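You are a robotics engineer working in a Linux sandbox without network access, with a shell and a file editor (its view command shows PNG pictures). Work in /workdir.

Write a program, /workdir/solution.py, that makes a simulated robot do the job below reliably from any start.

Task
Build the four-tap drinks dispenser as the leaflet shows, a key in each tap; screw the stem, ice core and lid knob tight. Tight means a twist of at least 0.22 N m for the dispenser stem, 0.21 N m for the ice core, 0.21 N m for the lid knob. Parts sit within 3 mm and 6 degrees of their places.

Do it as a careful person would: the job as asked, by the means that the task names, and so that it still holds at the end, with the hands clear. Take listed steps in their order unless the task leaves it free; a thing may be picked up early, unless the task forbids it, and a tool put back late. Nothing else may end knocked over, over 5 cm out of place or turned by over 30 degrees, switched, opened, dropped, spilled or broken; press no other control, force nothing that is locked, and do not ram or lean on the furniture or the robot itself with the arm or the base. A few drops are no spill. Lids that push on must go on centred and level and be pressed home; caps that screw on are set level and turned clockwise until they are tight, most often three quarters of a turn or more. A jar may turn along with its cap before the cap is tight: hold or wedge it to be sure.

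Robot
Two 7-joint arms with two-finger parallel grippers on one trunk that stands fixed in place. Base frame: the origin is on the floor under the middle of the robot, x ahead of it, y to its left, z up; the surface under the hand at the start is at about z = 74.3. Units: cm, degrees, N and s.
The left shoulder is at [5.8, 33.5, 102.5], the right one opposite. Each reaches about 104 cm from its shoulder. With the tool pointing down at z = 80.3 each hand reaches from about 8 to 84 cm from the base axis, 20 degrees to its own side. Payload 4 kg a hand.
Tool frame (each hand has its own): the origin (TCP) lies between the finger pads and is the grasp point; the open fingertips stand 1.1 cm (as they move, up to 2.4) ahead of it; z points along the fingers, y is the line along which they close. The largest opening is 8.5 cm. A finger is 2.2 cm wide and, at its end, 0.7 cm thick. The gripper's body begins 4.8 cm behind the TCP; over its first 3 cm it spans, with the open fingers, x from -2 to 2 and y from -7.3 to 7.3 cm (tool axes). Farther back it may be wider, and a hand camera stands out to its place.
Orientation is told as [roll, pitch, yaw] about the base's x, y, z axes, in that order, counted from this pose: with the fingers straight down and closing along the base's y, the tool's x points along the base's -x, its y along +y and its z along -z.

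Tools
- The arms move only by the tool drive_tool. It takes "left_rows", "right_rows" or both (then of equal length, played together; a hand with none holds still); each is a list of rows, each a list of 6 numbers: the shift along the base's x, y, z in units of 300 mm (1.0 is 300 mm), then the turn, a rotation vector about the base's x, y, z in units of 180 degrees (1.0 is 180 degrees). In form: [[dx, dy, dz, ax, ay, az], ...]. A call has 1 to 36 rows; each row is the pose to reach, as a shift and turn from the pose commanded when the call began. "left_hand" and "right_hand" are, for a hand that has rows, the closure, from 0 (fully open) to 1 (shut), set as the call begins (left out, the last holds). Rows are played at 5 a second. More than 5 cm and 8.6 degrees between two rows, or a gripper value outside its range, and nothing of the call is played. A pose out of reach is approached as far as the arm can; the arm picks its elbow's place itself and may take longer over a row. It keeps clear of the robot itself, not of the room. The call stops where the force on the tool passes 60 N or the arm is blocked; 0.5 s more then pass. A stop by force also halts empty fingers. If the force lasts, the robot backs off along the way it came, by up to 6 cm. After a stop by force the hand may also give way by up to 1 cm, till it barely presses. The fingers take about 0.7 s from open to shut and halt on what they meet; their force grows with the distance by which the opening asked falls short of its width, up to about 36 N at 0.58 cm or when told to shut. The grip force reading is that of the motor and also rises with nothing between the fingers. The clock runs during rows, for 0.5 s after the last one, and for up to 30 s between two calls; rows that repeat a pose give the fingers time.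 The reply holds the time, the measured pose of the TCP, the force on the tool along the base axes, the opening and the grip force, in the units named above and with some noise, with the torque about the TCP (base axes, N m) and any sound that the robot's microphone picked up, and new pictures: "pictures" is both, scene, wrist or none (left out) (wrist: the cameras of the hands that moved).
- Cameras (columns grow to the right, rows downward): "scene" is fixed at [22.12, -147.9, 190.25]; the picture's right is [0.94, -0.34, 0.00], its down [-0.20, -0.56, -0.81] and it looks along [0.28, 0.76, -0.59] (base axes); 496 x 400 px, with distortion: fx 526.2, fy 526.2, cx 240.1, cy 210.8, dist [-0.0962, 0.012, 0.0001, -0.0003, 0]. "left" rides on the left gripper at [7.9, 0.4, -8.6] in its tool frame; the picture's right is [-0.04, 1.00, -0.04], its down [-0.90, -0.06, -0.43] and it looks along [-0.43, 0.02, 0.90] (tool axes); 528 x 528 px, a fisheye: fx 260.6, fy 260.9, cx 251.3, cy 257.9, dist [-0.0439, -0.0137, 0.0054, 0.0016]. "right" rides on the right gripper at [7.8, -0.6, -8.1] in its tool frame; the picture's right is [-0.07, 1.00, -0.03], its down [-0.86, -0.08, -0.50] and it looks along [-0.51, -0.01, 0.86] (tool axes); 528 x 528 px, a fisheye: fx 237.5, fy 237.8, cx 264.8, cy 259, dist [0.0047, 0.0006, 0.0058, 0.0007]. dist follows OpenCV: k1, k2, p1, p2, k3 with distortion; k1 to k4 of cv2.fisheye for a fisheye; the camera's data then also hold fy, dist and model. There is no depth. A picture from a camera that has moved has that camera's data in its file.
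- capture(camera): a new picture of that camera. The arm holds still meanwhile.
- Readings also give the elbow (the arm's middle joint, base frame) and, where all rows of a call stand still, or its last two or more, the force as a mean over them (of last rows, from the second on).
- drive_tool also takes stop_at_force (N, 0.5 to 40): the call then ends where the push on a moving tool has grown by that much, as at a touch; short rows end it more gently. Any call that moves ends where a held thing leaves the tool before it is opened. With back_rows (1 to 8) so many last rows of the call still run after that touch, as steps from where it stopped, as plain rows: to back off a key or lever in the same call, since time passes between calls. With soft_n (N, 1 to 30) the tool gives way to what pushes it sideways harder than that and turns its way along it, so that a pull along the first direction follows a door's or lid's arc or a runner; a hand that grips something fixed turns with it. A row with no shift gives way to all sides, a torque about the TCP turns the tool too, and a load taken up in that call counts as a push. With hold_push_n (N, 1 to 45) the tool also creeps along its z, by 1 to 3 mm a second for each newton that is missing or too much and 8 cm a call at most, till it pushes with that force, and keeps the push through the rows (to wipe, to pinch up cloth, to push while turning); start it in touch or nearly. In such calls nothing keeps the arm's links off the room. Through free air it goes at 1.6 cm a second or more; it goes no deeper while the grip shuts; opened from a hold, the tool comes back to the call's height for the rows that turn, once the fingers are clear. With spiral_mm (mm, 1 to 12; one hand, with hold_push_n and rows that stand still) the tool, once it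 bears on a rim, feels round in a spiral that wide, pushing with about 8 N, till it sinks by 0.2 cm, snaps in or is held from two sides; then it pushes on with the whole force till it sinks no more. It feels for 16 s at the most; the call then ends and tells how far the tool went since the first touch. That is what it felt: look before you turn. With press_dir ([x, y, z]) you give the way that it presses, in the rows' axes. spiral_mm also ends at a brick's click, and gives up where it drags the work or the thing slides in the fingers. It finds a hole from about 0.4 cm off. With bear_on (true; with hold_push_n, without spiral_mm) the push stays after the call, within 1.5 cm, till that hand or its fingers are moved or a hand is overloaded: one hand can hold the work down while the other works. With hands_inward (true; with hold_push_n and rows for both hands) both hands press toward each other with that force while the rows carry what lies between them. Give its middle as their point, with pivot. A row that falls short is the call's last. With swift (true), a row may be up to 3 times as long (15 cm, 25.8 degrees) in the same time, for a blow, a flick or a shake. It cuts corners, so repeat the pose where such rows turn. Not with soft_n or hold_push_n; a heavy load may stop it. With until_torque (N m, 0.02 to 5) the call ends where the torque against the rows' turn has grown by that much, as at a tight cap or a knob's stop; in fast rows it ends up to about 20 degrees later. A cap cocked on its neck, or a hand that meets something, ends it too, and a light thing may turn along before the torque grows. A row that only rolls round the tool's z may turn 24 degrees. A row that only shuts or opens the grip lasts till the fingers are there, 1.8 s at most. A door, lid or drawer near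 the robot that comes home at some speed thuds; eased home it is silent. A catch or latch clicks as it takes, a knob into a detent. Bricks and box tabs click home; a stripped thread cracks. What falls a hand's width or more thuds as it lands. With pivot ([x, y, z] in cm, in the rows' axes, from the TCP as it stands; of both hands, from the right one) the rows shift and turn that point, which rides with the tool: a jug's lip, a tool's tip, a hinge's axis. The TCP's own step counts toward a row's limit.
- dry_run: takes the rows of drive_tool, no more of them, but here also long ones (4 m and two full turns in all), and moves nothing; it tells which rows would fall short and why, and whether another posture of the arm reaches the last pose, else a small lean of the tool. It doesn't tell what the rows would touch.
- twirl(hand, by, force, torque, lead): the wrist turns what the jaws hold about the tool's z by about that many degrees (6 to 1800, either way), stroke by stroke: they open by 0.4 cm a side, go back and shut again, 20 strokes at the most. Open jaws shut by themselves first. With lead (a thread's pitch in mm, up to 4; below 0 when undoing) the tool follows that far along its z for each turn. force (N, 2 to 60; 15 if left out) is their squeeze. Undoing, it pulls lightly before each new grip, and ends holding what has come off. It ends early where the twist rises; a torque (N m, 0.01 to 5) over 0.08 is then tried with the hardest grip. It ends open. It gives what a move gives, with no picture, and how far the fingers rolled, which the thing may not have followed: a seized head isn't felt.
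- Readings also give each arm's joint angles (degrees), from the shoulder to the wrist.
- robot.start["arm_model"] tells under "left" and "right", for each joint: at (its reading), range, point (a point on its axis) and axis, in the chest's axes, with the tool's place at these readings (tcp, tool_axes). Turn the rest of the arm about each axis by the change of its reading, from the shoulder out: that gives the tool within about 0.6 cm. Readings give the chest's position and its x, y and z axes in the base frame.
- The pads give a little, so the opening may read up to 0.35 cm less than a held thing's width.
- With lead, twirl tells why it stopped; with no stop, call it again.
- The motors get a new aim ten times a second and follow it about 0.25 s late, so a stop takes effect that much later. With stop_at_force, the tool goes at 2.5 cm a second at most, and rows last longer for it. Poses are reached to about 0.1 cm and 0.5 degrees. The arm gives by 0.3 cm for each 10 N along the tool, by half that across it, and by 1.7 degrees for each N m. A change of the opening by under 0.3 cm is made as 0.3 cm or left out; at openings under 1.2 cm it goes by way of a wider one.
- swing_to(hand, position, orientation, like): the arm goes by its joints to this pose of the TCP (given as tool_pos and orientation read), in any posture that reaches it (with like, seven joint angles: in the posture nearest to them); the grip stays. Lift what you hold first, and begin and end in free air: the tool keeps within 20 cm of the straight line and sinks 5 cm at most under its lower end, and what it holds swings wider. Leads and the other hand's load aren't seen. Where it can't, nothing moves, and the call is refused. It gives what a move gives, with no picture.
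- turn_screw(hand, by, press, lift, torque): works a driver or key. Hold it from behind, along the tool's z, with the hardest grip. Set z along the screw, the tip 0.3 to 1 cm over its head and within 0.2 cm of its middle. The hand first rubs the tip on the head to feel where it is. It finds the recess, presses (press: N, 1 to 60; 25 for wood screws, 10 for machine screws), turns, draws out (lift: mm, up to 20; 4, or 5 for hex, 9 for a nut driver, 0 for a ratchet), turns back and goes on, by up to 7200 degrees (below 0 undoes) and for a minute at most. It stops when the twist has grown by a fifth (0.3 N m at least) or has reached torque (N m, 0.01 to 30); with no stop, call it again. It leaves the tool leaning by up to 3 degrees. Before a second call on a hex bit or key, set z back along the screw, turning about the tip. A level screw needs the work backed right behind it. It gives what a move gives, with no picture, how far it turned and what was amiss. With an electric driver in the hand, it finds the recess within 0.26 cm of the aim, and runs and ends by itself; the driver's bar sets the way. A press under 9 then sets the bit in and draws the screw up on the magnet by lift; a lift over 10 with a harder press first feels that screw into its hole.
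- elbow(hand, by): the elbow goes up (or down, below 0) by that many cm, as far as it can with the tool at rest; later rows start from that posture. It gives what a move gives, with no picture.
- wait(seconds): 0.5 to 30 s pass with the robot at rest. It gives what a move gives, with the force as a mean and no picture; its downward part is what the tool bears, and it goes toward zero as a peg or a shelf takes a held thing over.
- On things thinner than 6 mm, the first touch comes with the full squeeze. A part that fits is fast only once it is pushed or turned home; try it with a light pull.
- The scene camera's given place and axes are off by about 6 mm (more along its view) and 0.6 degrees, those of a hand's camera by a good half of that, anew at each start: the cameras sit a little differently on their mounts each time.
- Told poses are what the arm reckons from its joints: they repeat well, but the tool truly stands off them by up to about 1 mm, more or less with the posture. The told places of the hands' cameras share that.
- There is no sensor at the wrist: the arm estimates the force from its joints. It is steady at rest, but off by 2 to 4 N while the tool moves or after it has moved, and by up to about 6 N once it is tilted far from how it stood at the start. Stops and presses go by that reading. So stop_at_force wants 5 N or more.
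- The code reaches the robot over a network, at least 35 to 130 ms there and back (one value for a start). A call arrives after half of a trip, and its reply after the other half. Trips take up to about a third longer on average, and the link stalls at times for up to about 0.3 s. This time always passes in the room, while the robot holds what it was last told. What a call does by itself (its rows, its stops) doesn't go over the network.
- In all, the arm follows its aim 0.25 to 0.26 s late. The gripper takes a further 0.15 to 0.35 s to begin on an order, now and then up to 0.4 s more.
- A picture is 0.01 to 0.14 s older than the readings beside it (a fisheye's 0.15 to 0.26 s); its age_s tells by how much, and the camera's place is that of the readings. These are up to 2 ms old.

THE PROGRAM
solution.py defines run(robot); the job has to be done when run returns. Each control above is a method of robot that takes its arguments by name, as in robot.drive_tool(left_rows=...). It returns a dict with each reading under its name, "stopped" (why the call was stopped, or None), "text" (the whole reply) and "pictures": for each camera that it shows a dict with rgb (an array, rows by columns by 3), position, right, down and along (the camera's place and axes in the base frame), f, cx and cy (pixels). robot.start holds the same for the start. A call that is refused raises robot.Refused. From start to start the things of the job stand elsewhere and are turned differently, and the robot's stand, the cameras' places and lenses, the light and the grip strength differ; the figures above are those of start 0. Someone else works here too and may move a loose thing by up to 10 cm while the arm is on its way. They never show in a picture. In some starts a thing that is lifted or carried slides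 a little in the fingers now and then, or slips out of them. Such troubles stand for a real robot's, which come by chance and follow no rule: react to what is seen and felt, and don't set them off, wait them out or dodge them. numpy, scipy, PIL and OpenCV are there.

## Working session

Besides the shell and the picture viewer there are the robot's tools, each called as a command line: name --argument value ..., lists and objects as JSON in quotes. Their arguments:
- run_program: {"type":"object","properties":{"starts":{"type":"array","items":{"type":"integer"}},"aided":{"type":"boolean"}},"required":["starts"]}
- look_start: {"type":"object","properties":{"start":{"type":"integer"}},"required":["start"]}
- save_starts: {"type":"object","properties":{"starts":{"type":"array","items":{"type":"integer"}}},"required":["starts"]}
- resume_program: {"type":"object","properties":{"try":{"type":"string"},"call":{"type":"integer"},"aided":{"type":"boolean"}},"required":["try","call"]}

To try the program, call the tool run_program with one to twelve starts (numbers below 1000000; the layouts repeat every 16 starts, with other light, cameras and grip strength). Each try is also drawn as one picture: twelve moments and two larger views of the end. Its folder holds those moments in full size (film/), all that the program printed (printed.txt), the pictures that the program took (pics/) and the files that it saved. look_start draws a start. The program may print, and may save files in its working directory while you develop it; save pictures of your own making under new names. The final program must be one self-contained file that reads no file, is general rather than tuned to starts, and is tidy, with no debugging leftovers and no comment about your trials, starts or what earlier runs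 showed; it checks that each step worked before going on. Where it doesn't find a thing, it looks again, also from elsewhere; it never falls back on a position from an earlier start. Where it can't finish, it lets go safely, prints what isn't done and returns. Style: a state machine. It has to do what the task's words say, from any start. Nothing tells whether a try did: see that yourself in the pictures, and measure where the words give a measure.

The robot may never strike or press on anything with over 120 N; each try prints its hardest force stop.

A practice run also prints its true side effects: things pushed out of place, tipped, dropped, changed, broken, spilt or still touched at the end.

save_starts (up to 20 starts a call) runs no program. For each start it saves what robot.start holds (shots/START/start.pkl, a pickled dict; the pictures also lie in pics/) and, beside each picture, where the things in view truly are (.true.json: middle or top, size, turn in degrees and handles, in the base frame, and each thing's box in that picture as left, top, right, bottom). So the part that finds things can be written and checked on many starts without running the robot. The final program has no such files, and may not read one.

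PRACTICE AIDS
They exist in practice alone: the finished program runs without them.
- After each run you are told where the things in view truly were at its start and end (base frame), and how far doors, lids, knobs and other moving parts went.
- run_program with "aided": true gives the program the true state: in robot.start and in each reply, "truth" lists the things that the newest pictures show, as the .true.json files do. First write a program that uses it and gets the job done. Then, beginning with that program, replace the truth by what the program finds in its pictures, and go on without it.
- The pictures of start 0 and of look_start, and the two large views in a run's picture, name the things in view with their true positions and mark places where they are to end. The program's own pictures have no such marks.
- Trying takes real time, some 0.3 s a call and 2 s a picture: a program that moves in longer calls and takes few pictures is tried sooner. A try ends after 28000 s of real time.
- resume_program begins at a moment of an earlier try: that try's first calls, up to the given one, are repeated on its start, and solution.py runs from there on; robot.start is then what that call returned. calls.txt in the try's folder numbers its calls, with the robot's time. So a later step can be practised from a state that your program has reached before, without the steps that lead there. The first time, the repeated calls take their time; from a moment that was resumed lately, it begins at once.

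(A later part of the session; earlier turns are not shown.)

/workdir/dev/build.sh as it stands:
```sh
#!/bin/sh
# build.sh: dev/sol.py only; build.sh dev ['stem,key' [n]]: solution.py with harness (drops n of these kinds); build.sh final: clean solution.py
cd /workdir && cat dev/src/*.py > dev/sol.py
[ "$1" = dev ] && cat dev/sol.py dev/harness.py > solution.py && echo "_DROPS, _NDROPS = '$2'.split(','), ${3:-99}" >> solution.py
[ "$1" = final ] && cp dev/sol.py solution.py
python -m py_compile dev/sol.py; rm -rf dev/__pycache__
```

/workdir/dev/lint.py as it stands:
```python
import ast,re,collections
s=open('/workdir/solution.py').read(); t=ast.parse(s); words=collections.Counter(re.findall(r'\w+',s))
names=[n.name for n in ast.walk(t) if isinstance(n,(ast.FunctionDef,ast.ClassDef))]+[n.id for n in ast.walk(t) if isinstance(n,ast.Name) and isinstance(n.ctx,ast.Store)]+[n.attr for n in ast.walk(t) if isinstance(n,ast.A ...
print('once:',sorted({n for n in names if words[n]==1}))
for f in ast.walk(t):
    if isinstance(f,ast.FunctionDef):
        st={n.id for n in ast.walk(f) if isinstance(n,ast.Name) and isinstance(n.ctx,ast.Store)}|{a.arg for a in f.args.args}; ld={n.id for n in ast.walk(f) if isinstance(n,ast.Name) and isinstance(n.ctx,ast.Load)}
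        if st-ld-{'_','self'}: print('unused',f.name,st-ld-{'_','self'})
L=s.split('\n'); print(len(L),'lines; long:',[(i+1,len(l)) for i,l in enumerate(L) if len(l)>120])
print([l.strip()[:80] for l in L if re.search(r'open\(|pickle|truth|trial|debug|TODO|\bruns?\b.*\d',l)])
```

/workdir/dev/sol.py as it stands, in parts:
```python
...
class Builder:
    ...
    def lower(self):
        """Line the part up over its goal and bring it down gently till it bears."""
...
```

```bash
cd /workdir/dev; grep -E 'PLAN|FOUND|PRINT|KEYS' ../runs/064_start93/log.txt | cut -c1-150; cat t_stray.py | head -40
```

```text
 KEYS v[0, 1, 2, 3] ring 0.5 143:0.1/0 -127:-7.8/-7 -37:30.1/30
 KEYS v[4, 5, 6, 7] ring 0.5 143:0.4/1 -127:1.6/1 -37:-0.7/0
PLAN key right [ 69.66 -25.45  86.39] -> spot [55.5  -8.5  72.96] tilt 20 cost 84.3
PLAN key right [55.49 -8.28 72.96] -> seat [ 69.48 -25.37  84.99] tilt 0 cost 42.8
 KEYS v[18, 19, 20, 21] ring -0.0 52:-1.3/0 142:0.9/0 -128:1.1/0 -38:-0.2/0
PLAN strainer right [ 47.29 -57.71  72.96] -> seat [ 65.07 -30.99  87.81] tilt 0 cost 0.1
PLAN lid right [ 69.09 -69.37  72.96] -> seat [ 64.98 -31.02  95.17] tilt 20 cost 0.2
PLAN knob right [ 56.58 -44.43  72.96] -> seat [ 65.08 -30.96  99.08] tilt 0 cost 0.6
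 KEYS v[37, 38, 39, 40] ring 0.7 52:-0.0/-1 142:-0.4/0 -128:-0.8/0 -38:-0.4/0
PRINT The dispenser is built.
"""t_stray.py run:n [kind]: strays in the three pictures from n on, and the planner's next move"""
from lab import *
def terr(t,tr):
    c=[x for x in tr if NAMES.get(x['name'])==t.kind]
    if not c: return 'absent'
    x=min(c,key=lambda x:np.linalg.norm(x['centre']-t.middle)); return f"err{t.middle-x['centre']} tilt {x['tilt']}"
if __name__=='__main__':
  ims=[]
  for a in sys.argv[1:]:
    run,n=a.split(':'); run=run.replace('_','_start'); n=int(n); P=pk(run); S=scene_at(run,n); V=[pv(s) for s in P[n:n+3]]; tr=sum((s['truth'] for s in P[n:n+3]),[])
    S.review(V); S.lost=[]
    for kind in sorted(S.missing-{'key block'}):
        F=sorted(S.strays(kind,V),key=lambda t:-t.match); seen=[]
        for t in F:
            if all(np.linalg.norm(t.middle-o.middle)>.5 or abs(lean(t.pose)-lean(o.pose))>6 for o in seen) and len(seen)<3: seen.append(t); print(a,kind,f'm{t.match:.2f} lean {lean(t.pose):.0f} rise {t.floor-S.table.z:.1f}',terr(t,tr))
        c=[x for x in tr if NAMES.get(x['name'])==kind]
        if F: ims.append(overlay(V[1],F[:1],330,pad=40))
    S.regain(V); kind=LEAFLET[len(S.built)].kind
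    if S.waiting(kind):
        m=Planner(S,Body(FakeRobot).arms).advance(kind); print('  ->',m and (m.thing.kind,m.arm.side,m.opening,round(m.cost,1),round(lean(m.goal))))
  show(ims,min(len(ims),5))
```

View /workdir/runs/064_start93/film.png

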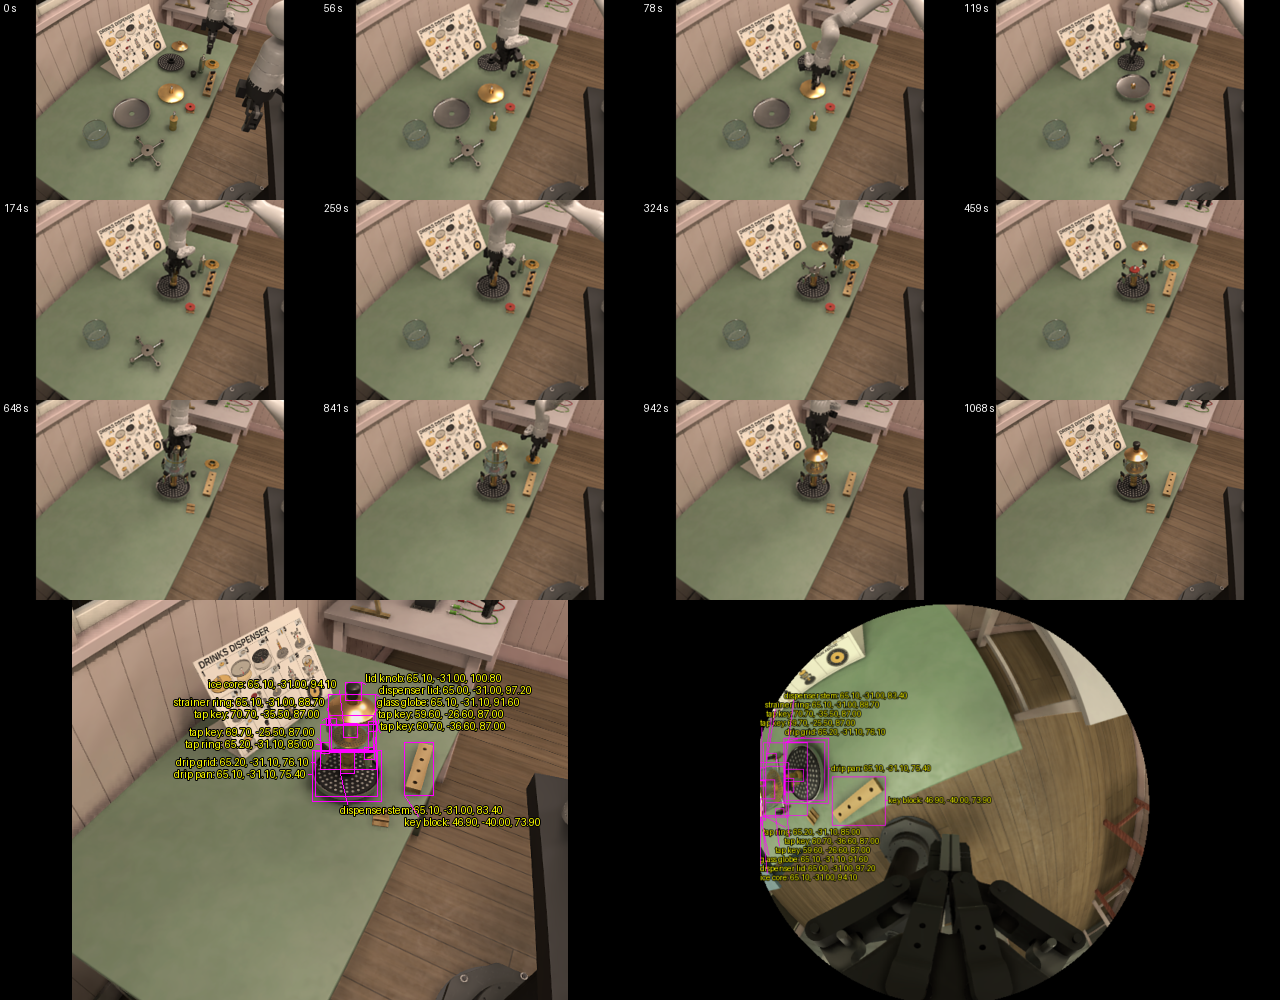

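```bash
cd /workdir/dev; grep -H 'FOUND.*strainer' ../runs/*/log.txt | sed 's/..\/runs\///; s/\/log.txt//' | cut -c1-110 | head -30; timeout 500 python t_stray.py 048_69:94 055_83:103 055_90:88 2>&1 | tail -20
```

```text
026_start1: FOUND v[139, 140, 141] strainer m0.76 lean 13 rise 0.0 err[-0.07  0.01  0.03] tilt 14
026_start8: FOUND v[133, 134, 135] strainer m0.70 lean 0 rise 1.8 err[0.03 0.01 0.01] tilt 0
027_start23: FOUND v[113, 114, 115] strainer m0.71 lean 0 rise 0.0 err[ 0.1  -0.11 -0.11] tilt 0
027_start31: FOUND v[97, 98, 99] strainer m0.65 lean 0 rise 0.0 err[ 0.01  0.03 -0.12] tilt 0
027_start31: FOUND v[102, 103, 104] strainer m0.68 lean 5 rise 0.0 err[-0.08  0.04  0.24] tilt 0
048_start69: FOUND v[94, 95, 96] strainer m0.67 lean 0 rise 0.0 err[ 0.01  0.   -0.2 ] tilt 0
055_start83: FOUND v[103, 104, 105] strainer m0.63 lean 0 rise 0.0 err[-0.05  0.09 -0.03] tilt 0
055_start90: FOUND v[88, 89, 90] strainer m0.69 lean 0 rise 0.0 err[ 0.11 -0.09 -0.04] tilt 0
062_start92: FOUND v[4, 5, 6] strainer m0.86 lean 179 rise 0.0 
062_start92: FOUND v[12, 13, 14] strainer m0.87 lean 178 rise 0.0 
062_start92: FOUND v[17, 18, 19] strainer m0.87 lean 179 rise 0.0 
062_start92: FOUND v[24, 25, 26] strainer m0.87 lean 179 rise 0.0 
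062_start92: FOUND v[31, 32, 33] strainer m0.87 lean 179 rise 0.0 
062_start92: FOUND v[39, 40, 41] strainer m0.70 lean 0 rise 0.0 err[ 0.   -0.05 -0.13] tilt 0
063_start92: FOUND v[5, 6, 7] strainer m0.73 lean 0 rise 0.0 err[ 0.04  0.02 -0.13] tilt 0
048_69:94 strainer m0.68 lean 0 rise 0.0 err[ 0.  -0.  -0.2] tilt 0
048_69:94 strainer m0.29 lean 179 rise 0.0 err[22.56  6.25 -0.15] tilt 0
048_69:94 strainer m0.15 lean 0 rise 0.4 err[ 0.06 17.3   0.16] tilt 0
  -> ('strainer', 'right', 1.8, np.float64(0.4), 0)
055_83:103 strainer m0.65 lean 0 rise 0.0 err[-0.05  0.08 -0.03] tilt 0
055_83:103 strainer m0.26 lean 171 rise 0.0 err[20.01  5.14  0.27] tilt 0
055_83:103 strainer m0.23 lean 175 rise 0.0 err[18.22  4.99  0.13] tilt 0
  -> ('strainer', 'right', 1.8, np.float64(0.2), 0)
055_90:88 strainer m0.71 lean 0 rise 0.0 err[ 0.09 -0.08 -0.04] tilt 0
055_90:88 strainer m0.20 lean 161 rise 0.0 err[17.84  4.22  0.58] tilt 0
055_90:88 strainer m0.14 lean 5 rise 0.0 err[14.12  5.37  0.31] tilt 0
  -> ('strainer', 'right', 1.8, np.float64(0.3), 0)
```

```bash
cd /workdir/dev; ./build.sh final; python lint.py; rm -rf src_065; cp -r src src_065; cp ../solution.py final_065.py; wc -l ../solution.py; awk 'length>120' ../solution.py | head; grep -nE 'open\(|pickle|truth|import ' ../solution.py | head -30
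```

```text
once: ['__missing__', 'approach', 'finish', 'inspect', 'plan', 'recover', 'survey']
2357 lines; long: []
[]
2356 ../solution.py
8:import math
9:from collections import Counter
10:from contextlib import suppress
11:from copy import copy
12:from dataclasses import dataclass, replace
13:from enum import Enum, auto
14:from functools import cached_property, lru_cache, partial
15:from itertools import combinations, permutations, product
17:import cv2
18:import numpy as np
19:from scipy import fft, ndimage
20:from scipy.spatial import cKDTree
21:from scipy.spatial.transform import Rotation
```

run_program --starts '[104,105,106,107,108,109,110,111,112,113,114,115]'

```text
start 104: the program ran to its end; ended at 980 s after 319 calls; force stops 0; side effects: none; picture: runs/065_start104/film.png
truly, at the start (base frame, cm): dispenser foot middle [67.3, 0.7, 76.0], turned -98.0 degrees; drip pan middle [89.7, 20.7, 74.0], turned -83.0 degrees; drip grid middle [85.1, -16.3, 74.4], turned -54.0 degrees; tap ring middle [87.5, -34.6, 75.1], turned -16.0 degrees; tap key middle [60.5, -10.9, 75.5], turned -159.0 degrees; tap key middle [61.2, -15.2, 75.5], turned -59.0 degrees; tap key middle [61.9, -19.6, 75.5], turned 23.0 degrees; tap key middle [62.6, -23.9, 75.5], turned -173.0 degrees; rubber seal middle [54.9, 14.7, 74.6], turned 91.0 degrees; glass globe middle [75.0, 43.8, 77.4], turned -77.0 degrees; strainer ring middle [73.6, -38.6, 74.0], turned -77.0 degrees; dispenser lid middle [58.1, 33.9, 75.1], turned -52.0 degrees; dispenser stem middle [59.5, 22.3, 79.2], turned -86.0 degrees; ice core middle [69.2, -23.6, 79.3], turned -96.0 degrees; lid knob middle [67.6, -11.3, 74.8], turned -75.0 degrees; key block middle [61.6, -17.4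, 74.1], turned -81.0 degrees
truly, at the end (base frame, cm): drip pan middle [56.8, 2.2, 75.6], turned -143.0 degrees; drip grid middle [56.9, 2.2, 76.3], turned -15.0 degrees; tap ring middle [56.9, 2.1, 85.0], turned 24.0 degrees; tap key middle [59.7, -4.3, 86.9], turned -158.0 degrees; tap key middle [63.3, 5.0, 86.9], turned -65.0 degrees; tap key middle [50.5, -0.7, 86.9], turned 113.0 degrees; tap key middle [54.0, 8.6, 86.9], turned -155.0 degrees; glass globe middle [56.8, 2.1, 91.5], turned -130.0 degrees; strainer ring middle [56.8, 2.2, 88.6], turned -34.0 degrees; dispenser lid middle [56.8, 2.1, 97.0], turned -84.0 degrees; dispenser stem middle [56.8, 2.2, 83.4], turned 129.0 degrees; ice core middle [56.8, 2.2, 93.9], turned 113.0 degrees; lid knob middle [56.8, 2.2, 100.4], turned -93.0 degrees
seal, lower: it caught on the way down
seal, lower: it caught on the way down
seal, lower: it caught on the way down
globe, lower: it caught on the way down
The dispenser is built.

start 105: the program ran to its end; ended at 1321 s after 459 calls; force stops 0; side effects: none; picture: runs/065_start105/film.png
truly, at the start (base frame, cm): dispenser foot middle [74.4, -22.0, 77.3], turned -91.0 degrees; drip pan middle [82.2, 2.7, 75.2], turned -69.0 degrees; drip grid middle [71.3, -60.8, 75.6], turned -101.0 degrees; tap ring middle [67.9, 13.9, 76.3], turned -52.0 degrees; tap key middle [51.1, -31.7, 76.7], turned 82.0 degrees; tap key middle [50.2, -36.1, 76.7], turned 3.0 degrees; tap key middle [49.2, -40.5, 76.7], turned -153.0 degrees; tap key middle [48.3, -44.8, 76.7], turned 175.0 degrees; rubber seal middle [60.2, -15.6, 75.8], turned 65.0 degrees; glass globe middle [84.9, 23.0, 78.7], turned -84.0 degrees; strainer ring middle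 [55.7, -57.4, 75.2], turned -145.0 degrees; dispenser lid middle [68.8, -40.9, 76.4], turned -108.0 degrees; dispenser stem middle [65.3, -1.1, 80.4], turned -108.0 degrees; ice core middle [55.1, -48.7, 80.6], turned -94.0 degrees; lid knob middle [50.7, -26.0, 76.0], turned -57.0 degrees; key block middle [49.7, -38.3, 75.3], turned -102.0 degrees
truly, at the end (base frame, cm): drip pan middle [64.9, -28.9, 76.8], turned -99.0 degrees; drip grid middle [65.0, -29.0, 77.5], turned -75.0 degrees; tap ring middle [65.0, -29.0, 86.3], turned -106.0 degrees; tap key middle [67.7, -55.0, 76.3], turned 45.0 degrees; tap key middle [63.0, -35.7, 88.3], turned -16.0 degrees; tap key middle [58.2, -27.0, 88.3], turned -107.0 degrees; tap key middle [67.0, -22.2, 88.3], turned 164.0 degrees; rubber seal middle [65.0, -28.9, 88.4], turned 48.0 degrees; glass globe middle [65.0, -28.9, 92.9], turned -132.0 degrees; strainer ring middle [55.7, -57.4, 75.2], turned -145.0 degrees; dispenser lid middle [76.5, -46.0, 76.4], turned -113.0 degrees; dispenser stem middle [64.9, -29.0, 84.7], turned 101.0 degrees; ice core middle [64.9, -29.0, 95.3], turned 115.0 degrees; lid knob middle [50.7, -26.0, 76.0], turned -57.0 degrees; key block middle [49.7, -38.3, 75.3], turned -102.0 degrees
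seal, lower: it caught on the way down
key, lift: it slipped out of the fingers
key, lower: drive_tool was refused: row 1 steps farther than a row can; nothing moved
key, lower: drive_tool was refused: row 1 steps farther than a row can; nothing moved
key, lower: drive_tool was refused: row 1 steps farther than a row can; nothing moved
key, lower: drive_tool was refused: row 1 steps farther than a row can; nothing moved
key, lower: drive_tool was refused: row 1 steps farther than a row can; nothing moved
key, lower: drive_tool was refused: row 1 steps farther than a row can; nothing moved
key, lower: drive_tool was refused: row 1 steps farther than a row can; nothing moved
key, lower: drive_tool was refused: row 1 steps farther than a row can; nothing moved
key, lower: drive_tool was refused: row 1 steps farther than a row can; nothing moved
Not done: key, strainer, lid, knob

start 106: the program ran to its end; ended at 1002 s after 339 calls; force stops 0; side effects: none; picture: runs/065_start106/film.png
truly, at the start (base frame, cm): dispenser foot middle [71.6, -12.6, 75.8], turned -107.0 degrees; drip pan middle [81.0, 3.2, 73.8], turned -91.0 degrees; drip grid middle [75.5, -34.8, 74.2], turned -99.0 degrees; tap ring middle [64.7, 21.2, 74.9], turned -72.0 degrees; tap key middle [56.3, -31.0, 75.2], turned -140.0 degrees; tap key middle [55.3, -35.1, 75.2], turned -1.0 degrees; tap key middle [54.4, -39.2, 75.2], turned 43.0 degrees; tap key middle [53.5, -43.3, 75.2], turned 102.0 degrees; rubber seal middle [54.8, -6.1, 74.5], turned 79.0 degrees; glass globe middle [84.2, 23.7, 77.1], turned -123.0 degrees; strainer ring middle [60.4, -57.7, 73.8], turned -54.0 degrees; dispenser lid middle [77.1, -54.2, 74.9], turned -94.0 degrees; dispenser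 stem middle [66.2, 1.0, 78.7], turned -119.0 degrees; ice core middle [64.8, -45.3, 78.9], turned -74.0 degrees; lid knob middle [61.3, -34.6, 74.6], turned -80.0 degrees; seal rest middle [54.5, -6.3, 73.7], turned -94.0 degrees
truly, at the end (base frame, cm): drip pan middle [64.1, -17.0, 75.3], turned -122.0 degrees; drip grid middle [64.0, -16.9, 76.0], turned -76.0 degrees; tap ring middle [64.0, -17.0, 84.3], turned -97.0 degrees; tap key middle [57.4, -16.2, 86.2], turned -98.0 degrees; tap key middle [63.2, -23.6, 86.2], turned -7.0 degrees; tap key middle [70.6, -17.8, 86.2], turned 83.0 degrees; tap key middle [64.8, -10.3, 86.2], turned 175.0 degrees; rubber seal middle [64.0, -17.0, 86.3], turned 14.0 degrees; glass globe middle [64.1, -17.0, 90.5], turned -163.0 degrees; strainer ring middle [64.0, -16.9, 87.7], turned -16.0 degrees; dispenser lid middle [64.1, -16.9, 95.7], turned -66.0 degrees; dispenser stem middle [64.0, -16.9, 82.8], turned 72.0 degrees; ice core middle [64.0, -16.9, 92.8], turned 111.0 degrees; lid knob middle [64.0, -16.9, 99.0], turned -1.0 degrees
seal, lower: it caught on the way down
seal, lower: it caught on the way down
seal, lower: it caught on the way down
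seal, aim: it slipped out of the fingers
strainer, lower: it caught on the way down
The dispenser is built.

start 107: the program ran to its end; ended at 949 s after 315 calls; force stops 0; side effects: none; picture: runs/065_start107/film.png
truly, at the start (base frame, cm): dispenser foot middle [70.2, -11.1, 77.1], turned -98.0 degrees; drip pan middle [75.9, -31.0, 75.2], turned -84.0 degrees; drip grid middle [74.1, 4.7, 75.5], turned -112.0 degrees; tap ring middle [67.3, 27.8, 76.2], turned -15.0 degrees; tap key middle [50.4, -28.8, 76.6], turned 171.0 degrees; tap key middle [51.2, -32.9, 76.6], turned -22.0 degrees; tap key middle [52.0, -37.1, 76.6], turned 106.0 degrees; tap key middle [52.8, -41.2, 76.6], turned -135.0 degrees; rubber seal middle [57.6, -7.6, 75.8], turned 114.0 degrees; glass globe middle [90.7, 18.6, 78.4], turned -113.0 degrees; strainer ring middle [63.1, -57.5, 75.2], turned -83.0 degrees; dispenser lid middle [76.0, -47.0, 76.3], turned -79.0 degrees; dispenser stem middle [63.3, -0.5, 80.1], turned -78.0 degrees; ice core middle [60.1, -43.0, 80.3], turned -59.0 degrees; lid knob middle [53.4, -15.6, 75.9], turned -81.0 degrees; key block middle [51.6, -35.0, 75.3], turned -79.0 degrees
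truly, at the end (base frame, cm): drip pan middle [65.0, -22.9, 76.7], turned -114.0 degrees; drip grid middle [65.1, -23.0, 77.3], turned -128.0 degrees; tap ring middle [65.0, -22.9, 85.7], turned -38.0 degrees; tap key middle [59.8, -18.7, 87.6], turned -128.0 degrees; tap key middle [60.8, -28.2, 87.6], turned -38.0 degrees; tap key middle [69.2, -17.6, 87.6], turned 142.0 degrees; tap key middle [70.3, -27.1, 87.6], turned -129.0 degrees; rubber seal middle [65.0, -22.9, 87.7], turned 91.0 degrees; glass globe middle [65.0, -23.0, 91.9], turned -150.0 degrees; strainer ring middle [65.1, -22.9, 89.2], turned -60.0 degrees; dispenser lid middle [65.1, -23.0, 97.2], turned -53.0 degrees; dispenser stem middle [65.1, -23.0, 84.1], turned 49.0 degrees; ice core middle [65.1, -23.0, 94.3], turned 50.0 degrees; lid knob middle [65.1, -23.0, 100.5], turned 120.0 degrees
seal, lower: it caught on the way down
The dispenser is built.

start 108: the program ran to its end; ended at 1000 s after 334 calls; force stops 0; side effects: none; picture: runs/065_start108/film.png
truly, at the start (base frame, cm): dispenser foot middle [76.1, -17.6, 75.7], turned -75.0 degrees; drip pan middle [82.7, -1.0, 73.9], turned -100.0 degrees; drip grid middle [77.8, -37.2, 74.2], turned -89.0 degrees; tap ring middle [70.9, 21.9, 74.9], turned -76.0 degrees; tap key middle [56.2, -19.9, 75.2], turned -21.0 degrees; tap key middle [55.0, -23.9, 75.2], turned -159.0 degrees; tap key middle [53.8, -27.9, 75.2], turned 134.0 degrees; tap key middle [52.7, -31.9, 75.2], turned 109.0 degrees; rubber seal middle [60.4, -9.6, 74.4], turned 99.0 degrees; glass globe middle [89.2, 21.3, 77.0], turned -144.0 degrees; strainer ring middle [54.5, -51.3, 73.9], turned -92.0 degrees; dispenser lid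 middle [76.2, -52.0, 74.9], turned -101.0 degrees; dispenser stem middle [68.0, -0.9, 78.7], turned -95.0 degrees; ice core middle [63.0, -40.5, 78.9], turned -100.0 degrees; lid knob middle [61.8, -32.8, 74.6], turned -93.0 degrees; key block middle [54.4, -25.9, 73.9], turned -106.0 degrees
truly, at the end (base frame, cm): dispenser foot middle [58.0, -52.9, 75.7], turned -91.0 degrees; drip pan middle [58.0, -53.0, 75.3], turned -71.0 degrees; drip grid middle [58.1, -52.9, 76.0], turned -106.0 degrees; tap ring middle [58.0, -53.0, 84.2], turned -112.0 degrees; tap key middle [55.6, -59.1, 86.1], turned 158.0 degrees; tap key middle [51.9, -50.5, 86.1], turned 69.0 degrees; tap key middle [64.2, -55.4, 86.1], turned 68.0 degrees; glass globe middle [58.0, -52.9, 90.4], turned 146.0 degrees; strainer ring middle [58.0, -53.0, 87.6], turned -88.0 degrees; dispenser lid middle [58.1, -53.0, 95.6], turned -100.0 degrees; dispenser stem middle [58.0, -52.9, 82.7], turned 148.0 degrees; ice core middle [58.0, -52.9, 92.7], turned 150.0 degrees; lid knob middle [58.0, -52.9, 98.8], turned -85.0 degrees
seal, lower: it caught on the way down
The dispenser is built.

start 109: the program ran to its end; ended at 934 s after 315 calls; force stops 0; side effects: none; picture: runs/065_start109/film.png
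truly, at the start (base frame, cm): dispenser foot middle [65.3, -27.9, 75.9], turned -84.0 degrees; drip pan middle [80.5, -10.5, 73.8], turned -96.0 degrees; drip grid middle [70.8, -52.1, 74.2], turned -93.0 degrees; tap ring middle [67.1, 7.6, 74.9], turned -39.0 degrees; tap key middle [47.5, -33.3, 75.3], turned 179.0 degrees; tap key middle [47.1, -37.7, 75.3], turned -150.0 degrees; tap key middle [46.7, -42.2, 75.3], turned -115.0 degrees; tap key middle [46.2, -46.7, 75.3], turned -157.0 degrees; rubber seal middle [54.4, -21.0, 74.5], turned 86.0 degrees; glass globe middle [89.7, 6.8, 77.3], turned -107.0 degrees; strainer ring middle [47.2, -57.8, 73.8], turned -92.0 degrees; dispenser lid middle [69.0, -69.4, 75.0], turned -115.0 degrees; dispenser stem middle [60.0, -7.9, 79.1], turned -104.0 degrees; ice core middle [53.0, -49.1, 79.3], turned -102.0 degrees; lid knob middle [56.6, -44.4, 74.6], turned -80.0 degrees; key block middle [46.9, -40.0, 73.9], turned -95.0 degrees
truly, at the end (base frame, cm): drip pan middle [65.1, -30.9, 75.4], turned -80.0 degrees; drip grid middle [65.1, -30.8, 76.1], turned -75.0 degrees; tap ring middle [65.1, -30.9, 85.0], turned -31.0 degrees; tap key middle [61.5, -37.1, 87.0], turned 150.0 degrees; tap key middle [71.3, -34.6, 87.0], turned -121.0 degrees; tap key middle [59.0, -27.3, 87.0], turned -119.0 degrees; rubber seal middle [65.2, -30.9, 87.1], turned 65.0 degrees; glass globe middle [65.1, -31.0, 91.6], turned -147.0 degrees; strainer ring middle [65.1, -31.0, 88.7], turned -57.0 degrees; dispenser lid middle [65.1, -30.9, 97.2], turned -87.0 degrees; dispenser stem middle [65.1, -30.9, 83.4], turned 142.0 degrees; ice core middle [65.1, -30.9, 94.1], turned 129.0 degrees; lid knob middle [65.1, -30.9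, 100.8], turned 108.0 degrees; key block middle [46.9, -40.0, 73.9], turned -95.0 degrees
drip pan, grasp: the fingers met something
key, lower: it caught on the way down
The dispenser is built.

start 110: the program ran to its end; ended at 1011 s after 326 calls; force stops 0; side effects: none; picture: runs/065_start110/film.png
truly, at the start (base frame, cm): dispenser foot middle [73.9, -24.3, 77.0], turned -76.0 degrees; drip pan middle [90.3, -5.2, 75.1], turned -117.0 degrees; drip grid middle [70.6, -42.0, 75.4], turned -90.0 degrees; tap ring middle [69.4, 13.3, 76.1], turned -42.0 degrees; tap key middle [51.3, -30.6, 76.5], turned 80.0 degrees; tap key middle [50.4, -34.7, 76.5], turned -92.0 degrees; tap key middle [49.5, -38.9, 76.5], turned 88.0 degrees; tap key middle [48.6, -43.1, 76.5], turned -79.0 degrees; rubber seal middle [52.7, -21.1, 75.6], turned 51.0 degrees; glass globe middle [91.6, 9.5, 78.3], turned -108.0 degrees; strainer ring middle [54.0, -54.9, 75.1], turned -133.0 degrees; dispenser lid middle [73.2, -57.5, 76.1], turned -90.0 degrees; dispenser stem middle [66.6, -1.4, 80.0], turned -105.0 degrees; ice core middle [60.2, -43.4, 80.2], turned -84.0 degrees; lid knob middle [61.6, -32.3, 75.8], turned -91.0 degrees; key block middle [49.9, -36.8, 75.2], turned -102.0 degrees
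truly, at the end (base frame, cm): drip pan middle [63.0, -13.9, 76.6], turned -87.0 degrees; drip grid middle [63.2, -13.9, 77.2], turned -60.0 degrees; tap ring middle [63.1, -13.9, 85.7], turned -95.0 degrees; tap key middle [69.8, -14.5, 87.6], turned 84.0 degrees; tap key middle [56.3, -13.4, 87.6], turned -95.0 degrees; tap key middle [62.5, -20.7, 87.6], turned -8.0 degrees; tap key middle [63.7, -7.2, 87.6], turned -4.0 degrees; rubber seal middle [63.1, -13.9, 87.7], turned 9.0 degrees; glass globe middle [63.1, -13.9, 92.0], turned -130.0 degrees; strainer ring middle [63.1, -13.9, 89.2], turned -89.0 degrees; dispenser lid middle [63.0, -14.0, 97.3], turned -38.0 degrees; dispenser stem middle [63.1, -13.9, 84.1], turned 178.0 degrees; ice core middle [63.1, -13.9, 94.3], turned -159.0 degrees; lid knob middle [63.1, -13.9, 100.6], turned 100.0 degrees; key block middle [49.9, -36.8, 75.2], turned -102.0 degrees
seal, lower: it caught on the way down
globe, grasp: the fingers met something
ice core, lift: it slipped out of the fingers
The dispenser is built.

start 111: the program ran to its end; ended at 1151 s after 373 calls; force stops 0; side effects: none; picture: runs/065_start111/film.png
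truly, at the start (base frame, cm): dispenser foot middle [64.4, -30.3, 76.7], turned -118.0 degrees; drip pan middle [75.1, -7.9, 74.8], turned -101.0 degrees; drip grid middle [67.4, -50.3, 75.2], turned -111.0 degrees; tap ring middle [66.3, 7.5, 75.8], turned -68.0 degrees; tap key middle [46.7, -39.5, 76.2], turned 32.0 degrees; tap key middle [45.9, -43.6, 76.2], turned -111.0 degrees; tap key middle [45.2, -47.7, 76.2], turned 3.0 degrees; tap key middle [44.5, -51.8, 76.2], turned -22.0 degrees; rubber seal middle [56.6, -14.7, 75.4], turned 68.0 degrees; glass globe middle [85.3, 9.9, 78.0], turned -73.0 degrees; strainer ring middle [49.8, -62.5, 74.8], turned -134.0 degrees; dispenser lid middle [64.2, -67.3, 75.9], turned -115.0 degrees; dispenser stem middle [56.6, -5.1, 79.7], turned -117.0 degrees; ice core middle [51.4, -53.4, 79.9], turned -110.0 degrees; lid knob middle [59.1, -41.0, 75.6], turned -83.0 degrees; key block middle [45.6, -45.6, 74.9], turned -100.0 degrees
truly, at the end (base frame, cm): drip pan middle [65.2, -28.8, 76.3], turned -122.0 degrees; drip grid middle [65.3, -28.8, 76.9], turned -103.0 degrees; tap ring middle [65.1, -28.9, 85.2], turned -113.0 degrees; tap key middle [59.1, -26.3, 87.0], turned 67.0 degrees; tap key middle [71.2, -31.5, 87.0], turned -112.0 degrees; tap key middle [62.5, -35.0, 87.0], turned -24.0 degrees; rubber seal middle [65.2, -28.8, 87.2], turned -134.0 degrees; glass globe middle [65.2, -28.8, 91.3], turned -97.0 degrees; strainer ring middle [65.1, -28.9, 88.6], turned -91.0 degrees; dispenser lid middle [65.2, -28.8, 96.5], turned -100.0 degrees; dispenser stem middle [65.2, -28.8, 83.6], turned -107.0 degrees; ice core middle [65.2, -28.8, 93.6], turned -39.0 degrees; lid knob middle [65.2, -28.8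, 99.8], turned 163.0 degrees; key block middle [45.6, -45.6, 74.9], turned -100.0 degrees
stem, aim: it slipped out of the fingers
tap ring, lift: it slipped out of the fingers
seal, grasp: the fingers did not close on it
The dispenser is built.

start 112: the program ran to its end; ended at 904 s after 298 calls; force stops 0; side effects: none; picture: runs/065_start112/film.png
truly, at the start (base frame, cm): dispenser foot middle [71.3, -7.8, 77.0], turned -114.0 degrees; drip pan middle [75.3, -27.5, 75.1], turned -90.0 degrees; drip grid middle [73.2, 10.8, 75.4], turned -111.0 degrees; tap ring middle [68.2, 26.7, 76.1], turned -47.0 degrees; tap key middle [55.8, -26.0, 76.5], turned -32.0 degrees; tap key middle [56.0, -30.2, 76.5], turned -13.0 degrees; tap key middle [56.1, -34.5, 76.5], turned -8.0 degrees; tap key middle [56.2, -38.8, 76.5], turned -117.0 degrees; rubber seal middle [58.3, -7.2, 75.7], turned 108.0 degrees; glass globe middle [85.3, 32.3, 78.3], turned -62.0 degrees; strainer ring middle [67.7, -49.6, 75.1], turned -69.0 degrees; dispenser lid middle [80.6, -48.7, 76.2], turned -85.0 degrees; dispenser stem middle [55.2, 10.4, 80.1], turned -95.0 degrees; ice core middle [62.8, -38.5, 80.3], turned -95.0 degrees; lid knob middle [61.7, -29.6, 75.8], turned -93.0 degrees; seal rest middle [58.3, -7.2, 74.9], turned -85.0 degrees
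truly, at the end (base frame, cm): drip pan middle [56.1, -60.2, 76.6], turned -121.0 degrees; drip grid middle [56.1, -60.1, 77.2], turned -150.0 degrees; tap ring middle [56.1, -60.2, 85.7], turned -127.0 degrees; tap key middle [50.6, -56.1, 87.6], turned -129.0 degrees; tap key middle [52.0, -65.7, 87.6], turned -37.0 degrees; tap key middle [61.5, -64.2, 87.6], turned -127.0 degrees; glass globe middle [56.1, -60.1, 92.0], turned -176.0 degrees; strainer ring middle [56.0, -60.2, 89.2], turned -91.0 degrees; dispenser lid middle [56.1, -60.1, 97.4], turned -102.0 degrees; dispenser stem middle [56.0, -60.2, 84.1], turned -15.0 degrees; ice core middle [56.0, -60.2, 94.4], turned -1.0 degrees; lid knob middle [56.0, -60.2, 100.8], turned 126.0 degrees
seal, lower: it caught on the way down
globe, lower: it caught on the way down
The dispenser is built.

start 113: the program ran to its end; ended at 921 s after 293 calls; force stops 0; side effects: none; picture: runs/065_start113/film.png
truly, at the start (base frame, cm): dispenser foot middle [67.6, -15.4, 77.2], turned -114.0 degrees; drip pan middle [80.2, 8.4, 75.1], turned -107.0 degrees; drip grid middle [77.3, -29.6, 75.5], turned -92.0 degrees; tap ring middle [63.2, 21.5, 76.2], turned -39.0 degrees; tap key middle [55.8, -26.4, 76.6], turned -33.0 degrees; tap key middle [56.5, -30.8, 76.6], turned -75.0 degrees; tap key middle [57.3, -35.2, 76.6], turned -147.0 degrees; tap key middle [58.1, -39.6, 76.6], turned 35.0 degrees; rubber seal middle [53.6, -0.9, 75.7], turned -86.0 degrees; glass globe middle [88.5, 25.6, 78.6], turned -67.0 degrees; strainer ring middle [60.9, -54.1, 75.1], turned -74.0 degrees; dispenser lid middle [77.5, -51.6, 76.3], turned -92.0 degrees; dispenser stem middle [64.3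, 4.9, 80.3], turned -93.0 degrees; ice core middle [67.2, -41.3, 80.5], turned -65.0 degrees; lid knob middle [63.6, -29.5, 75.9], turned -88.0 degrees; key block middle [56.9, -33.0, 75.2], turned -80.0 degrees
truly, at the end (base frame, cm): drip pan middle [61.1, -12.9, 76.7], turned -122.0 degrees; drip grid middle [61.0, -12.9, 77.4], turned -83.0 degrees; tap ring middle [61.0, -12.9, 86.2], turned -19.0 degrees; tap key middle [58.7, -19.7, 88.2], turned -23.0 degrees; tap key middle [63.4, -6.2, 88.2], turned -18.0 degrees; tap key middle [67.7, -15.3, 88.2], turned -110.0 degrees; tap key middle [54.3, -10.6, 88.2], turned 71.0 degrees; rubber seal middle [61.0, -13.0, 88.3], turned -107.0 degrees; glass globe middle [61.0, -12.9, 92.8], turned -101.0 degrees; strainer ring middle [60.9, -12.9, 89.9], turned -33.0 degrees; dispenser lid middle [61.0, -12.9, 98.4], turned -65.0 degrees; dispenser stem middle [61.0, -12.9, 84.6], turned 49.0 degrees; ice core middle [61.0, -12.9, 95.3], turned 89.0 degrees; lid knob middle [61.0, -12.9, 101.9], turned 71.0 degrees
stem, lift: it slipped out of the fingers
seal, lower: it caught on the way down
The dispenser is built.

start 114: the program ran to its end; ended at 839 s after 286 calls; force stops 0; side effects: none; picture: runs/065_start114/film.png
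truly, at the start (base frame, cm): dispenser foot middle [70.6, -26.4, 76.7], turned -80.0 degrees; drip pan middle [83.8, -6.2, 74.8], turned -98.0 degrees; drip grid middle [70.2, -45.9, 75.1], turned -101.0 degrees; tap ring middle [72.3, 6.8, 75.8], turned -49.0 degrees; tap key middle [53.8, -40.1, 76.2], turned 64.0 degrees; tap key middle [53.0, -44.2, 76.2], turned 19.0 degrees; tap key middle [52.2, -48.3, 76.2], turned -17.0 degrees; tap key middle [51.4, -52.4, 76.2], turned -10.0 degrees; rubber seal middle [54.9, -15.7, 75.3], turned 103.0 degrees; glass globe middle [86.3, 10.3, 78.0], turned -87.0 degrees; strainer ring middle [57.9, -65.6, 74.8], turned -94.0 degrees; dispenser lid middle [72.0, -67.2, 75.8], turned -126.0 degrees; dispenser stem middle [68.1, -11.0, 79.7], turned -121.0 degrees; ice core middle [57.1, -48.7, 79.9], turned -76.0 degrees; lid knob middle [50.8, -32.0, 75.5], turned -114.0 degrees; key block middle [52.6, -46.2, 74.9], turned -101.0 degrees
truly, at the end (base frame, cm): drip pan middle [66.1, -27.0, 76.3], turned -110.0 degrees; drip grid middle [66.1, -27.0, 76.9], turned -91.0 degrees; tap ring middle [66.2, -27.1, 85.2], turned -111.0 degrees; tap key middle [72.4, -29.4, 87.1], turned 68.0 degrees; tap key middle [59.9, -24.7, 87.1], turned 69.0 degrees; tap key middle [63.8, -33.3, 87.1], turned -23.0 degrees; rubber seal middle [66.2, -27.1, 87.2], turned 78.0 degrees; glass globe middle [66.1, -27.0, 91.4], turned -111.0 degrees; strainer ring middle [66.2, -27.1, 88.7], turned -60.0 degrees; dispenser lid middle [66.2, -27.0, 96.7], turned -98.0 degrees; dispenser stem middle [66.2, -27.0, 83.7], turned -118.0 degrees; ice core middle [66.2, -27.0, 93.8], turned -90.0 degrees; lid knob middle [66.2, -27.0,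 100.0], turned -91.0 degrees; key block middle [52.6, -46.2, 74.9], turned -101.0 degrees
The dispenser is built.

start 115: the program ran to its end; ended at 1030 s after 327 calls; force stops 0; side effects: none; picture: runs/065_start115/film.png
truly, at the start (base frame, cm): dispenser foot middle [72.2, -22.4, 76.4], turned -59.0 degrees; drip pan middle [85.5, -1.6, 74.5], turned -67.0 degrees; drip grid middle [76.8, -42.6, 74.9], turned -104.0 degrees; tap ring middle [66.3, 19.2, 75.5], turned -74.0 degrees; tap key middle [56.3, -37.2, 75.9], turned 65.0 degrees; tap key middle [55.7, -41.3, 75.9], turned -26.0 degrees; tap key middle [55.2, -45.5, 75.9], turned 173.0 degrees; tap key middle [54.6, -49.6, 75.9], turned 24.0 degrees; rubber seal middle [60.6, -3.7, 75.0], turned 52.0 degrees; glass globe middle [91.6, 18.7, 77.7], turned -140.0 degrees; strainer ring middle [57.8, -57.5, 74.5], turned -86.0 degrees; dispenser lid middle [74.6, -61.4, 75.6], turned -102.0 degrees; dispenser stem middle [68.9, -4.8, 79.4], turned -139.0 degrees; ice core middle [63.9, -47.6, 79.6], turned -120.0 degrees; lid knob middle [63.2, -40.1, 75.3], turned -104.0 degrees; seal rest middle [60.4, -4.1, 74.3], turned -115.0 degrees
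truly, at the end (base frame, cm): drip pan middle [65.0, -23.1, 76.0], turned -52.0 degrees; drip grid middle [65.1, -23.2, 76.6], turned -93.0 degrees; tap ring middle [65.1, -23.1, 84.9], turned -97.0 degrees; tap key middle [71.7, -23.8, 86.7], turned 84.0 degrees; tap key middle [65.8, -16.5, 86.7], turned -6.0 degrees; tap key middle [64.3, -29.7, 86.7], turned 174.0 degrees; tap key middle [58.5, -22.3, 86.7], turned 84.0 degrees; rubber seal middle [65.0, -23.2, 86.9], turned 31.0 degrees; glass globe middle [65.0, -23.1, 91.0], turned -177.0 degrees; strainer ring middle [65.0, -23.1, 88.3], turned -63.0 degrees; dispenser lid middle [65.0, -23.1, 96.2], turned -74.0 degrees; dispenser stem middle [65.0, -23.1, 83.4], turned -174.0 degrees; ice core middle [65.0, -23.1, 93.4], turned -150.0 degrees; lid knob middle [65.0, -23.1, 99.5], turned -173.0 degrees; key block middle [55.4, -43.4, 74.6], turned -98.0 degrees
drip pan, grasp: the fingers did not close on it
seal, lower: it caught on the way down
lid, lower: it caught on the way down
The dispenser is built.
```

```bash
cd /workdir/dev
cat src/60_arms.py; cat p.py; ls ../runs/065_start105/pics | wc -l;  ls ../runs/065_start105/pics | tail -3; ls ../runs/065_start105
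```

```text
# ---------------------------------------------------------------- the arms

UPPER_ARM, FOREARM = 42.1, 31.4
EASY_REACH, FULL_REACH = 69.0, 72.0
EASY_BURDEN, FULL_BURDEN = 33.0, 36.2
ROLL_LIMIT = 150.0
ROW_SHIFT, ROW_TURN, ROW_ROLL, ROWS_A_CALL = 4.4, 7.8, 22.0, 36


def yaw_and_tilt(pose):
    """A tool pose's yaw, and the level rotation vector by which it is tilted before that."""
    rotation = pose[:3, :3] @ FINGERS_DOWN
    yaw = math.degrees(math.atan2(rotation[1, 0] - rotation[0, 1], rotation[0, 0] + rotation[1, 1]))
    return yaw, turn_vector(turn(-UP * yaw) @ rotation)


def yaw_between(start, end):
    return abs(wrap(yaw_and_tilt(end)[0] - yaw_and_tilt(start)[0]))


def wrist_of(poses):
    return poses[..., :3, 3] - WRIST_BACK * poses[..., :3, 2]


def between(start, goal, shares, spin=None):
    """Poses on the way from start to goal: the wrist goes straight and a held part stays upright."""
    (yaw, tilt), (end_yaw, end_tilt) = yaw_and_tilt(start), yaw_and_tilt(goal)
    spin = wrap(end_yaw - yaw) if spin is None else spin
    shares = np.asarray(shares, float)[:, None]
    poses = np.tile(np.eye(4), (len(shares), 1, 1))
    poses[:, :3, :3] = turn(UP * (yaw + spin * shares)) @ turn(tilt + (end_tilt - tilt) * shares) @ FINGERS_DOWN
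    poses[:, :3, 3] = wrist_of(start) + (wrist_of(goal) - wrist_of(start)) * shares + WRIST_BACK * poses[:, :3, 2]
    poses[:, 2, 3] = start[2, 3] + (goal[2, 3] - start[2, 3]) * shares[:, 0]
    return poses


def eased(way):
    """Rows' poses that gather speed and lose it again along a way, a function from shares to poses."""
    shares = np.linspace(0, 1, 121)
    probe = way(shares)
    shift = np.linalg.norm(np.diff(probe[:, :3, 3], axis=0), axis=1)
    angle = np.linalg.norm(turn_vector(probe[1:, :3, :3] @ probe[:-1, :3, :3].transpose(0, 2, 1)), axis=1)
    lengths, speeds = np.r_[0, np.cumsum(np.maximum(shift / ROW_SHIFT, angle / ROW_TURN))], []
    while sum(speeds) < lengths[-1] - 0.004:
        count = len(speeds) + 1
        speeds = [min(1.0, 0.22 + 0.39 * min(k, count - 1 - k)) for k in range(count)]
    return list(way(np.interp(np.cumsum(speeds) * lengths[-1] / sum(speeds), lengths, shares))) if speeds else []


def straight(*poses):
    """Rows' poses from the first of the poses through all the others."""
    return [row for start, goal in zip(poses, poses[1:]) for row in eased(partial(between, start, goal))]


def rolled(pose, angle, step=ROW_ROLL, pitch=0.0):
    """Rows' poses that roll the tool round its z, and follow a thread of some pitch along it."""
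    return [pose @ frame(a / 360 * pitch * UP, turn(a * UP))
            for a in np.linspace(0, angle, int(abs(angle) / step) + 2)[1:]]


def helix(pose, radius, depth):
    """Rows' poses that circle round a pose as they sink slowly, and end under it."""
    return [shifted(pose, radius * min(1, n / 4, 35 - n) * heading(60 * n) - depth * n / 35 * UP) for n in range(1, 36)]


def arch(heights):
    """The lowest curve without a dip that lies over all the heights."""
    curve = np.array(heights)
    for i, j in combinations(range(len(heights)), 2):
        curve[i:j + 1] = np.maximum(curve[i:j + 1], np.linspace(heights[i], heights[j], j - i + 1))
    return curve


class Body:
    """The robot, with its latest readings."""

    def __init__(self, robot):
        self.robot, self.reply = robot, robot.start
        self.arms = [Arm(self, "left"), Arm(self, "right")]

    def call(self, control, **arguments):
        try:
            self.reply = getattr(self.robot, control)(**arguments)
        except self.robot.Refused as refusal:
            raise Setback(f"{control} was refused: {refusal}") from refusal
        return self.reply["stopped"]

    def play(self, paths, pictures="none", **options):
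        """Take arms through lists of poses, together. Returns why they stopped early, if they did."""
        count = max(len(path) for path in paths.values())
        paths = {arm: path + [path[-1]] * (count - len(path)) for arm, path in paths.items()}
        for first in range(0, count, ROWS_A_CALL):
            last = min(first + ROWS_A_CALL, count)
            for arm, path in paths.items():
                options[f"{arm.side}_hand"] = arm.closure
                options[f"{arm.side}_rows"] = [arm.row(pose) for pose in path[first:last]]
            stopped = self.call("drive_tool", pictures=pictures if last == count else "none", **options)
            for arm, path in paths.items():
                arm.track(arm.pose if stopped else path[last - 1])
            if stopped and "left the tool" in stopped:
                raise Slipped("it slipped out of the fingers")
            if stopped:
                return stopped
        return None


class Arm:
    """One arm with its gripper and camera."""

    def __init__(self, body, side):
        self.body, self.side = body, side
        self.outward = 1 if side == "left" else -1
        self.shoulder = np.add(body.reply["chest position"], body.reply["arm_model"][side]["point"][1])
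        self.mount = np.zeros(6)
        self.closure = 0.0
        self.aim = self.pose
        self.last_view = None

    def read(self, name):
        return np.array(self.body.reply[f"{self.side}_{name}"], float)

    @property
    def pose(self):
        rotation = Rotation.from_euler("xyz", self.read("orientation"), degrees=True).as_matrix()
        return frame(self.read("tool_pos"), rotation @ FINGERS_DOWN)

    @property
    def gap(self):
        return round(float(np.clip(self.read("finger_gap"), 0, FULL_GAP)), 2)

    @property
    def roll(self):
        """How far the last joint stands from its middle, anticlockwise as seen from above."""
        return -self.outward * self.read("joint angles")[6]

    @property
    def twisted(self):
        """Whether the shoulder has wound itself toward the end of its range, or the wrist is bent backward."""
        yaw, pitch, *_, bend, _ = self.read("joint angles")
        return abs(yaw) > (110 if pitch > 12 else 50) or bend < -20

    def row(self, pose):
        """A pose as a shift and a turn from the one that the arm was last told."""
        return np.r_[(pose - self.aim)[:3, 3] / 30, turn_vector(pose[:3, :3] @ self.aim[:3, :3].T) / 180].tolist()

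    def track(self, told):
        """Keep the aim between the pose told and the one measured, which friction puts a little off."""
        strayed = np.linalg.norm((self.pose - told)[:3, 3]) > 0.15
        self.aim = between(told, self.pose, [1.0 if strayed else 0.5])[0]

    def ask_gap(self, gap):
        self.closure = float(np.clip(1 - gap / FULL_GAP, 0, 1))

    def posture(self, poses):
        """With the elbow up: the wrist's distance, the forearm's direction, and the wrist's bend and roll."""
        span = wrist_of(poses) - self.shoulder
        reach = np.linalg.norm(span, axis=-1)
        cosine = (FOREARM ** 2 + reach ** 2 - UPPER_ARM ** 2) / (2 * FOREARM * reach)
        slope = np.arcsin(span[..., 2] / reach) - np.arccos(np.clip(cosine, -1, 1))
        forearm = unit(span * [1, 1, 0]) * np.cos(slope)[..., None] + UP * np.sin(slope)[..., None]
        bend = np.degrees(np.arccos(np.clip((forearm * poses[..., :3, 2]).sum(-1), -1, 1)))
        roll = np.degrees(np.arctan2(poses[..., 1, 0], poses[..., 0, 0]) - np.arctan2(span[..., 1], span[..., 0]))
        return reach, forearm, bend, wrap(roll + 12 * self.outward)

    def burden(self, poses, weight):
        """The torque in N m that the shoulder bears with a weight in the hand."""
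        wrist = wrist_of(poses)
        joints = (wrist - FOREARM * self.posture(poses)[1], wrist, poses[..., :3, 3])
        levers = [np.linalg.norm((joint - self.shoulder)[..., :2], axis=-1) / 100 for joint in joints]
        return 19.4 * levers[0] + 19.5 * levers[1] + (10.8 + weight) * levers[2]

    def spin_to(self, goal):
        """The change of yaw to the goal that stays within the wrist's range."""
        joints = self.read("joint angles")
        roll = self.roll - self.outward * joints[4] * math.cos(math.radians(joints[5]))
        rough = self.posture(goal)[3] - roll
        return rough + wrap(yaw_and_tilt(goal)[0] - yaw_and_tilt(self.pose)[0] - rough)

    def within_reach(self, poses, reach):
        """The poses, drawn level toward the shoulder where the wrist would be farther off than this."""
        span, poses = wrist_of(poses) - self.shoulder, poses.copy()
        beyond = np.hypot(span[..., :1], span[..., 1:2]) - np.sqrt(reach ** 2 - span[..., 2:] ** 2)
        poses[..., :2, 3] -= unit(span[..., :2]) * np.maximum(beyond, 0)
        return poses

    def route(self, goal, balls, pillars, margin=2.0):
        """Rows' poses that rise, cross over everything on the way and come straight down on the goal."""
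        start, shares = self.aim, np.linspace(0, 1, 41)
        level = partial(between, start, goal, spin=self.spin_to(goal))
        heights = level(shares)[:, 2, 3]

        def across(at):
            poses = level(at)
            poses[:, 2, 3] = np.interp(at, shares, heights)
            return self.within_reach(poses, FULL_REACH + 0.5)

        for _ in range(2):
            heights = arch(heights + np.maximum(lift_needed(across(shares), balls, pillars, margin), 0))
        first, last = across([0, 1])
        return straight(start, first) + eased(across) + straight(last, goal) + [goal]

    def swing(self, pose, joints):
        """Go to a pose by the joints, in the posture nearest to the given one."""
        orientation = Rotation.from_matrix(pose[:3, :3] @ FINGERS_DOWN).as_euler("xyz", degrees=True)
        self.body.call("swing_to", hand=self.side, position=pose[:3, 3].tolist(), orientation=orientation.tolist(),
                       like=joints)
        self.aim = self.pose

    def follow(self, path, **options):
        return self.body.play({self: path}, **options)

    def stay(self, rows, **options):
        return self.follow([self.aim] * rows, **options)

    def sink(self, depth, aside=0.0, step=0.2):
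        """Go down gently, till something is touched."""
        self.follow([shifted(self.aim, aside - z * UP) for z in np.arange(step / 2, depth, step)], stop_at_force=6)

    def view(self):
        """The picture that came with the latest call."""
        self.last_view = View(self.body.reply["pictures"][self.side], self.side, self.pose, self.gap, self.mount)
        return self.last_view

    def go(self, path, **options):
        """Follow a path through free air."""
        if stopped := self.follow(path, **options):
            raise Setback(f"the {self.side} arm was stopped: {stopped}")

    def look(self, path):
        """Follow a path through free air and take a picture at its end."""
        self.go(path + path[-1:], pictures="wrist")
        return self.view()


"""p.py run:call,call..: saved pictures of an unaided run"""
from lab import *
ims=[]
for a in sys.argv[1:]:
    run,ns=a.split(':')
    for n in ns.split(','):
        f=glob.glob(f"/workdir/runs/{run.replace('_','_start')}/pics/{int(n):03d}_*.png")[0]; im=cv2.imread(f)[...,::-1].copy()
        cv2.putText(im,f"{run}:{n}",(4,14),0,.45,(255,255,0)); ims.append(im)
show(ims,min(4,len(ims)))
372
511_right.png
516_right.json
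516_right.png
calls.txt
film
film.png
pics
printed.txt
solution.py
```

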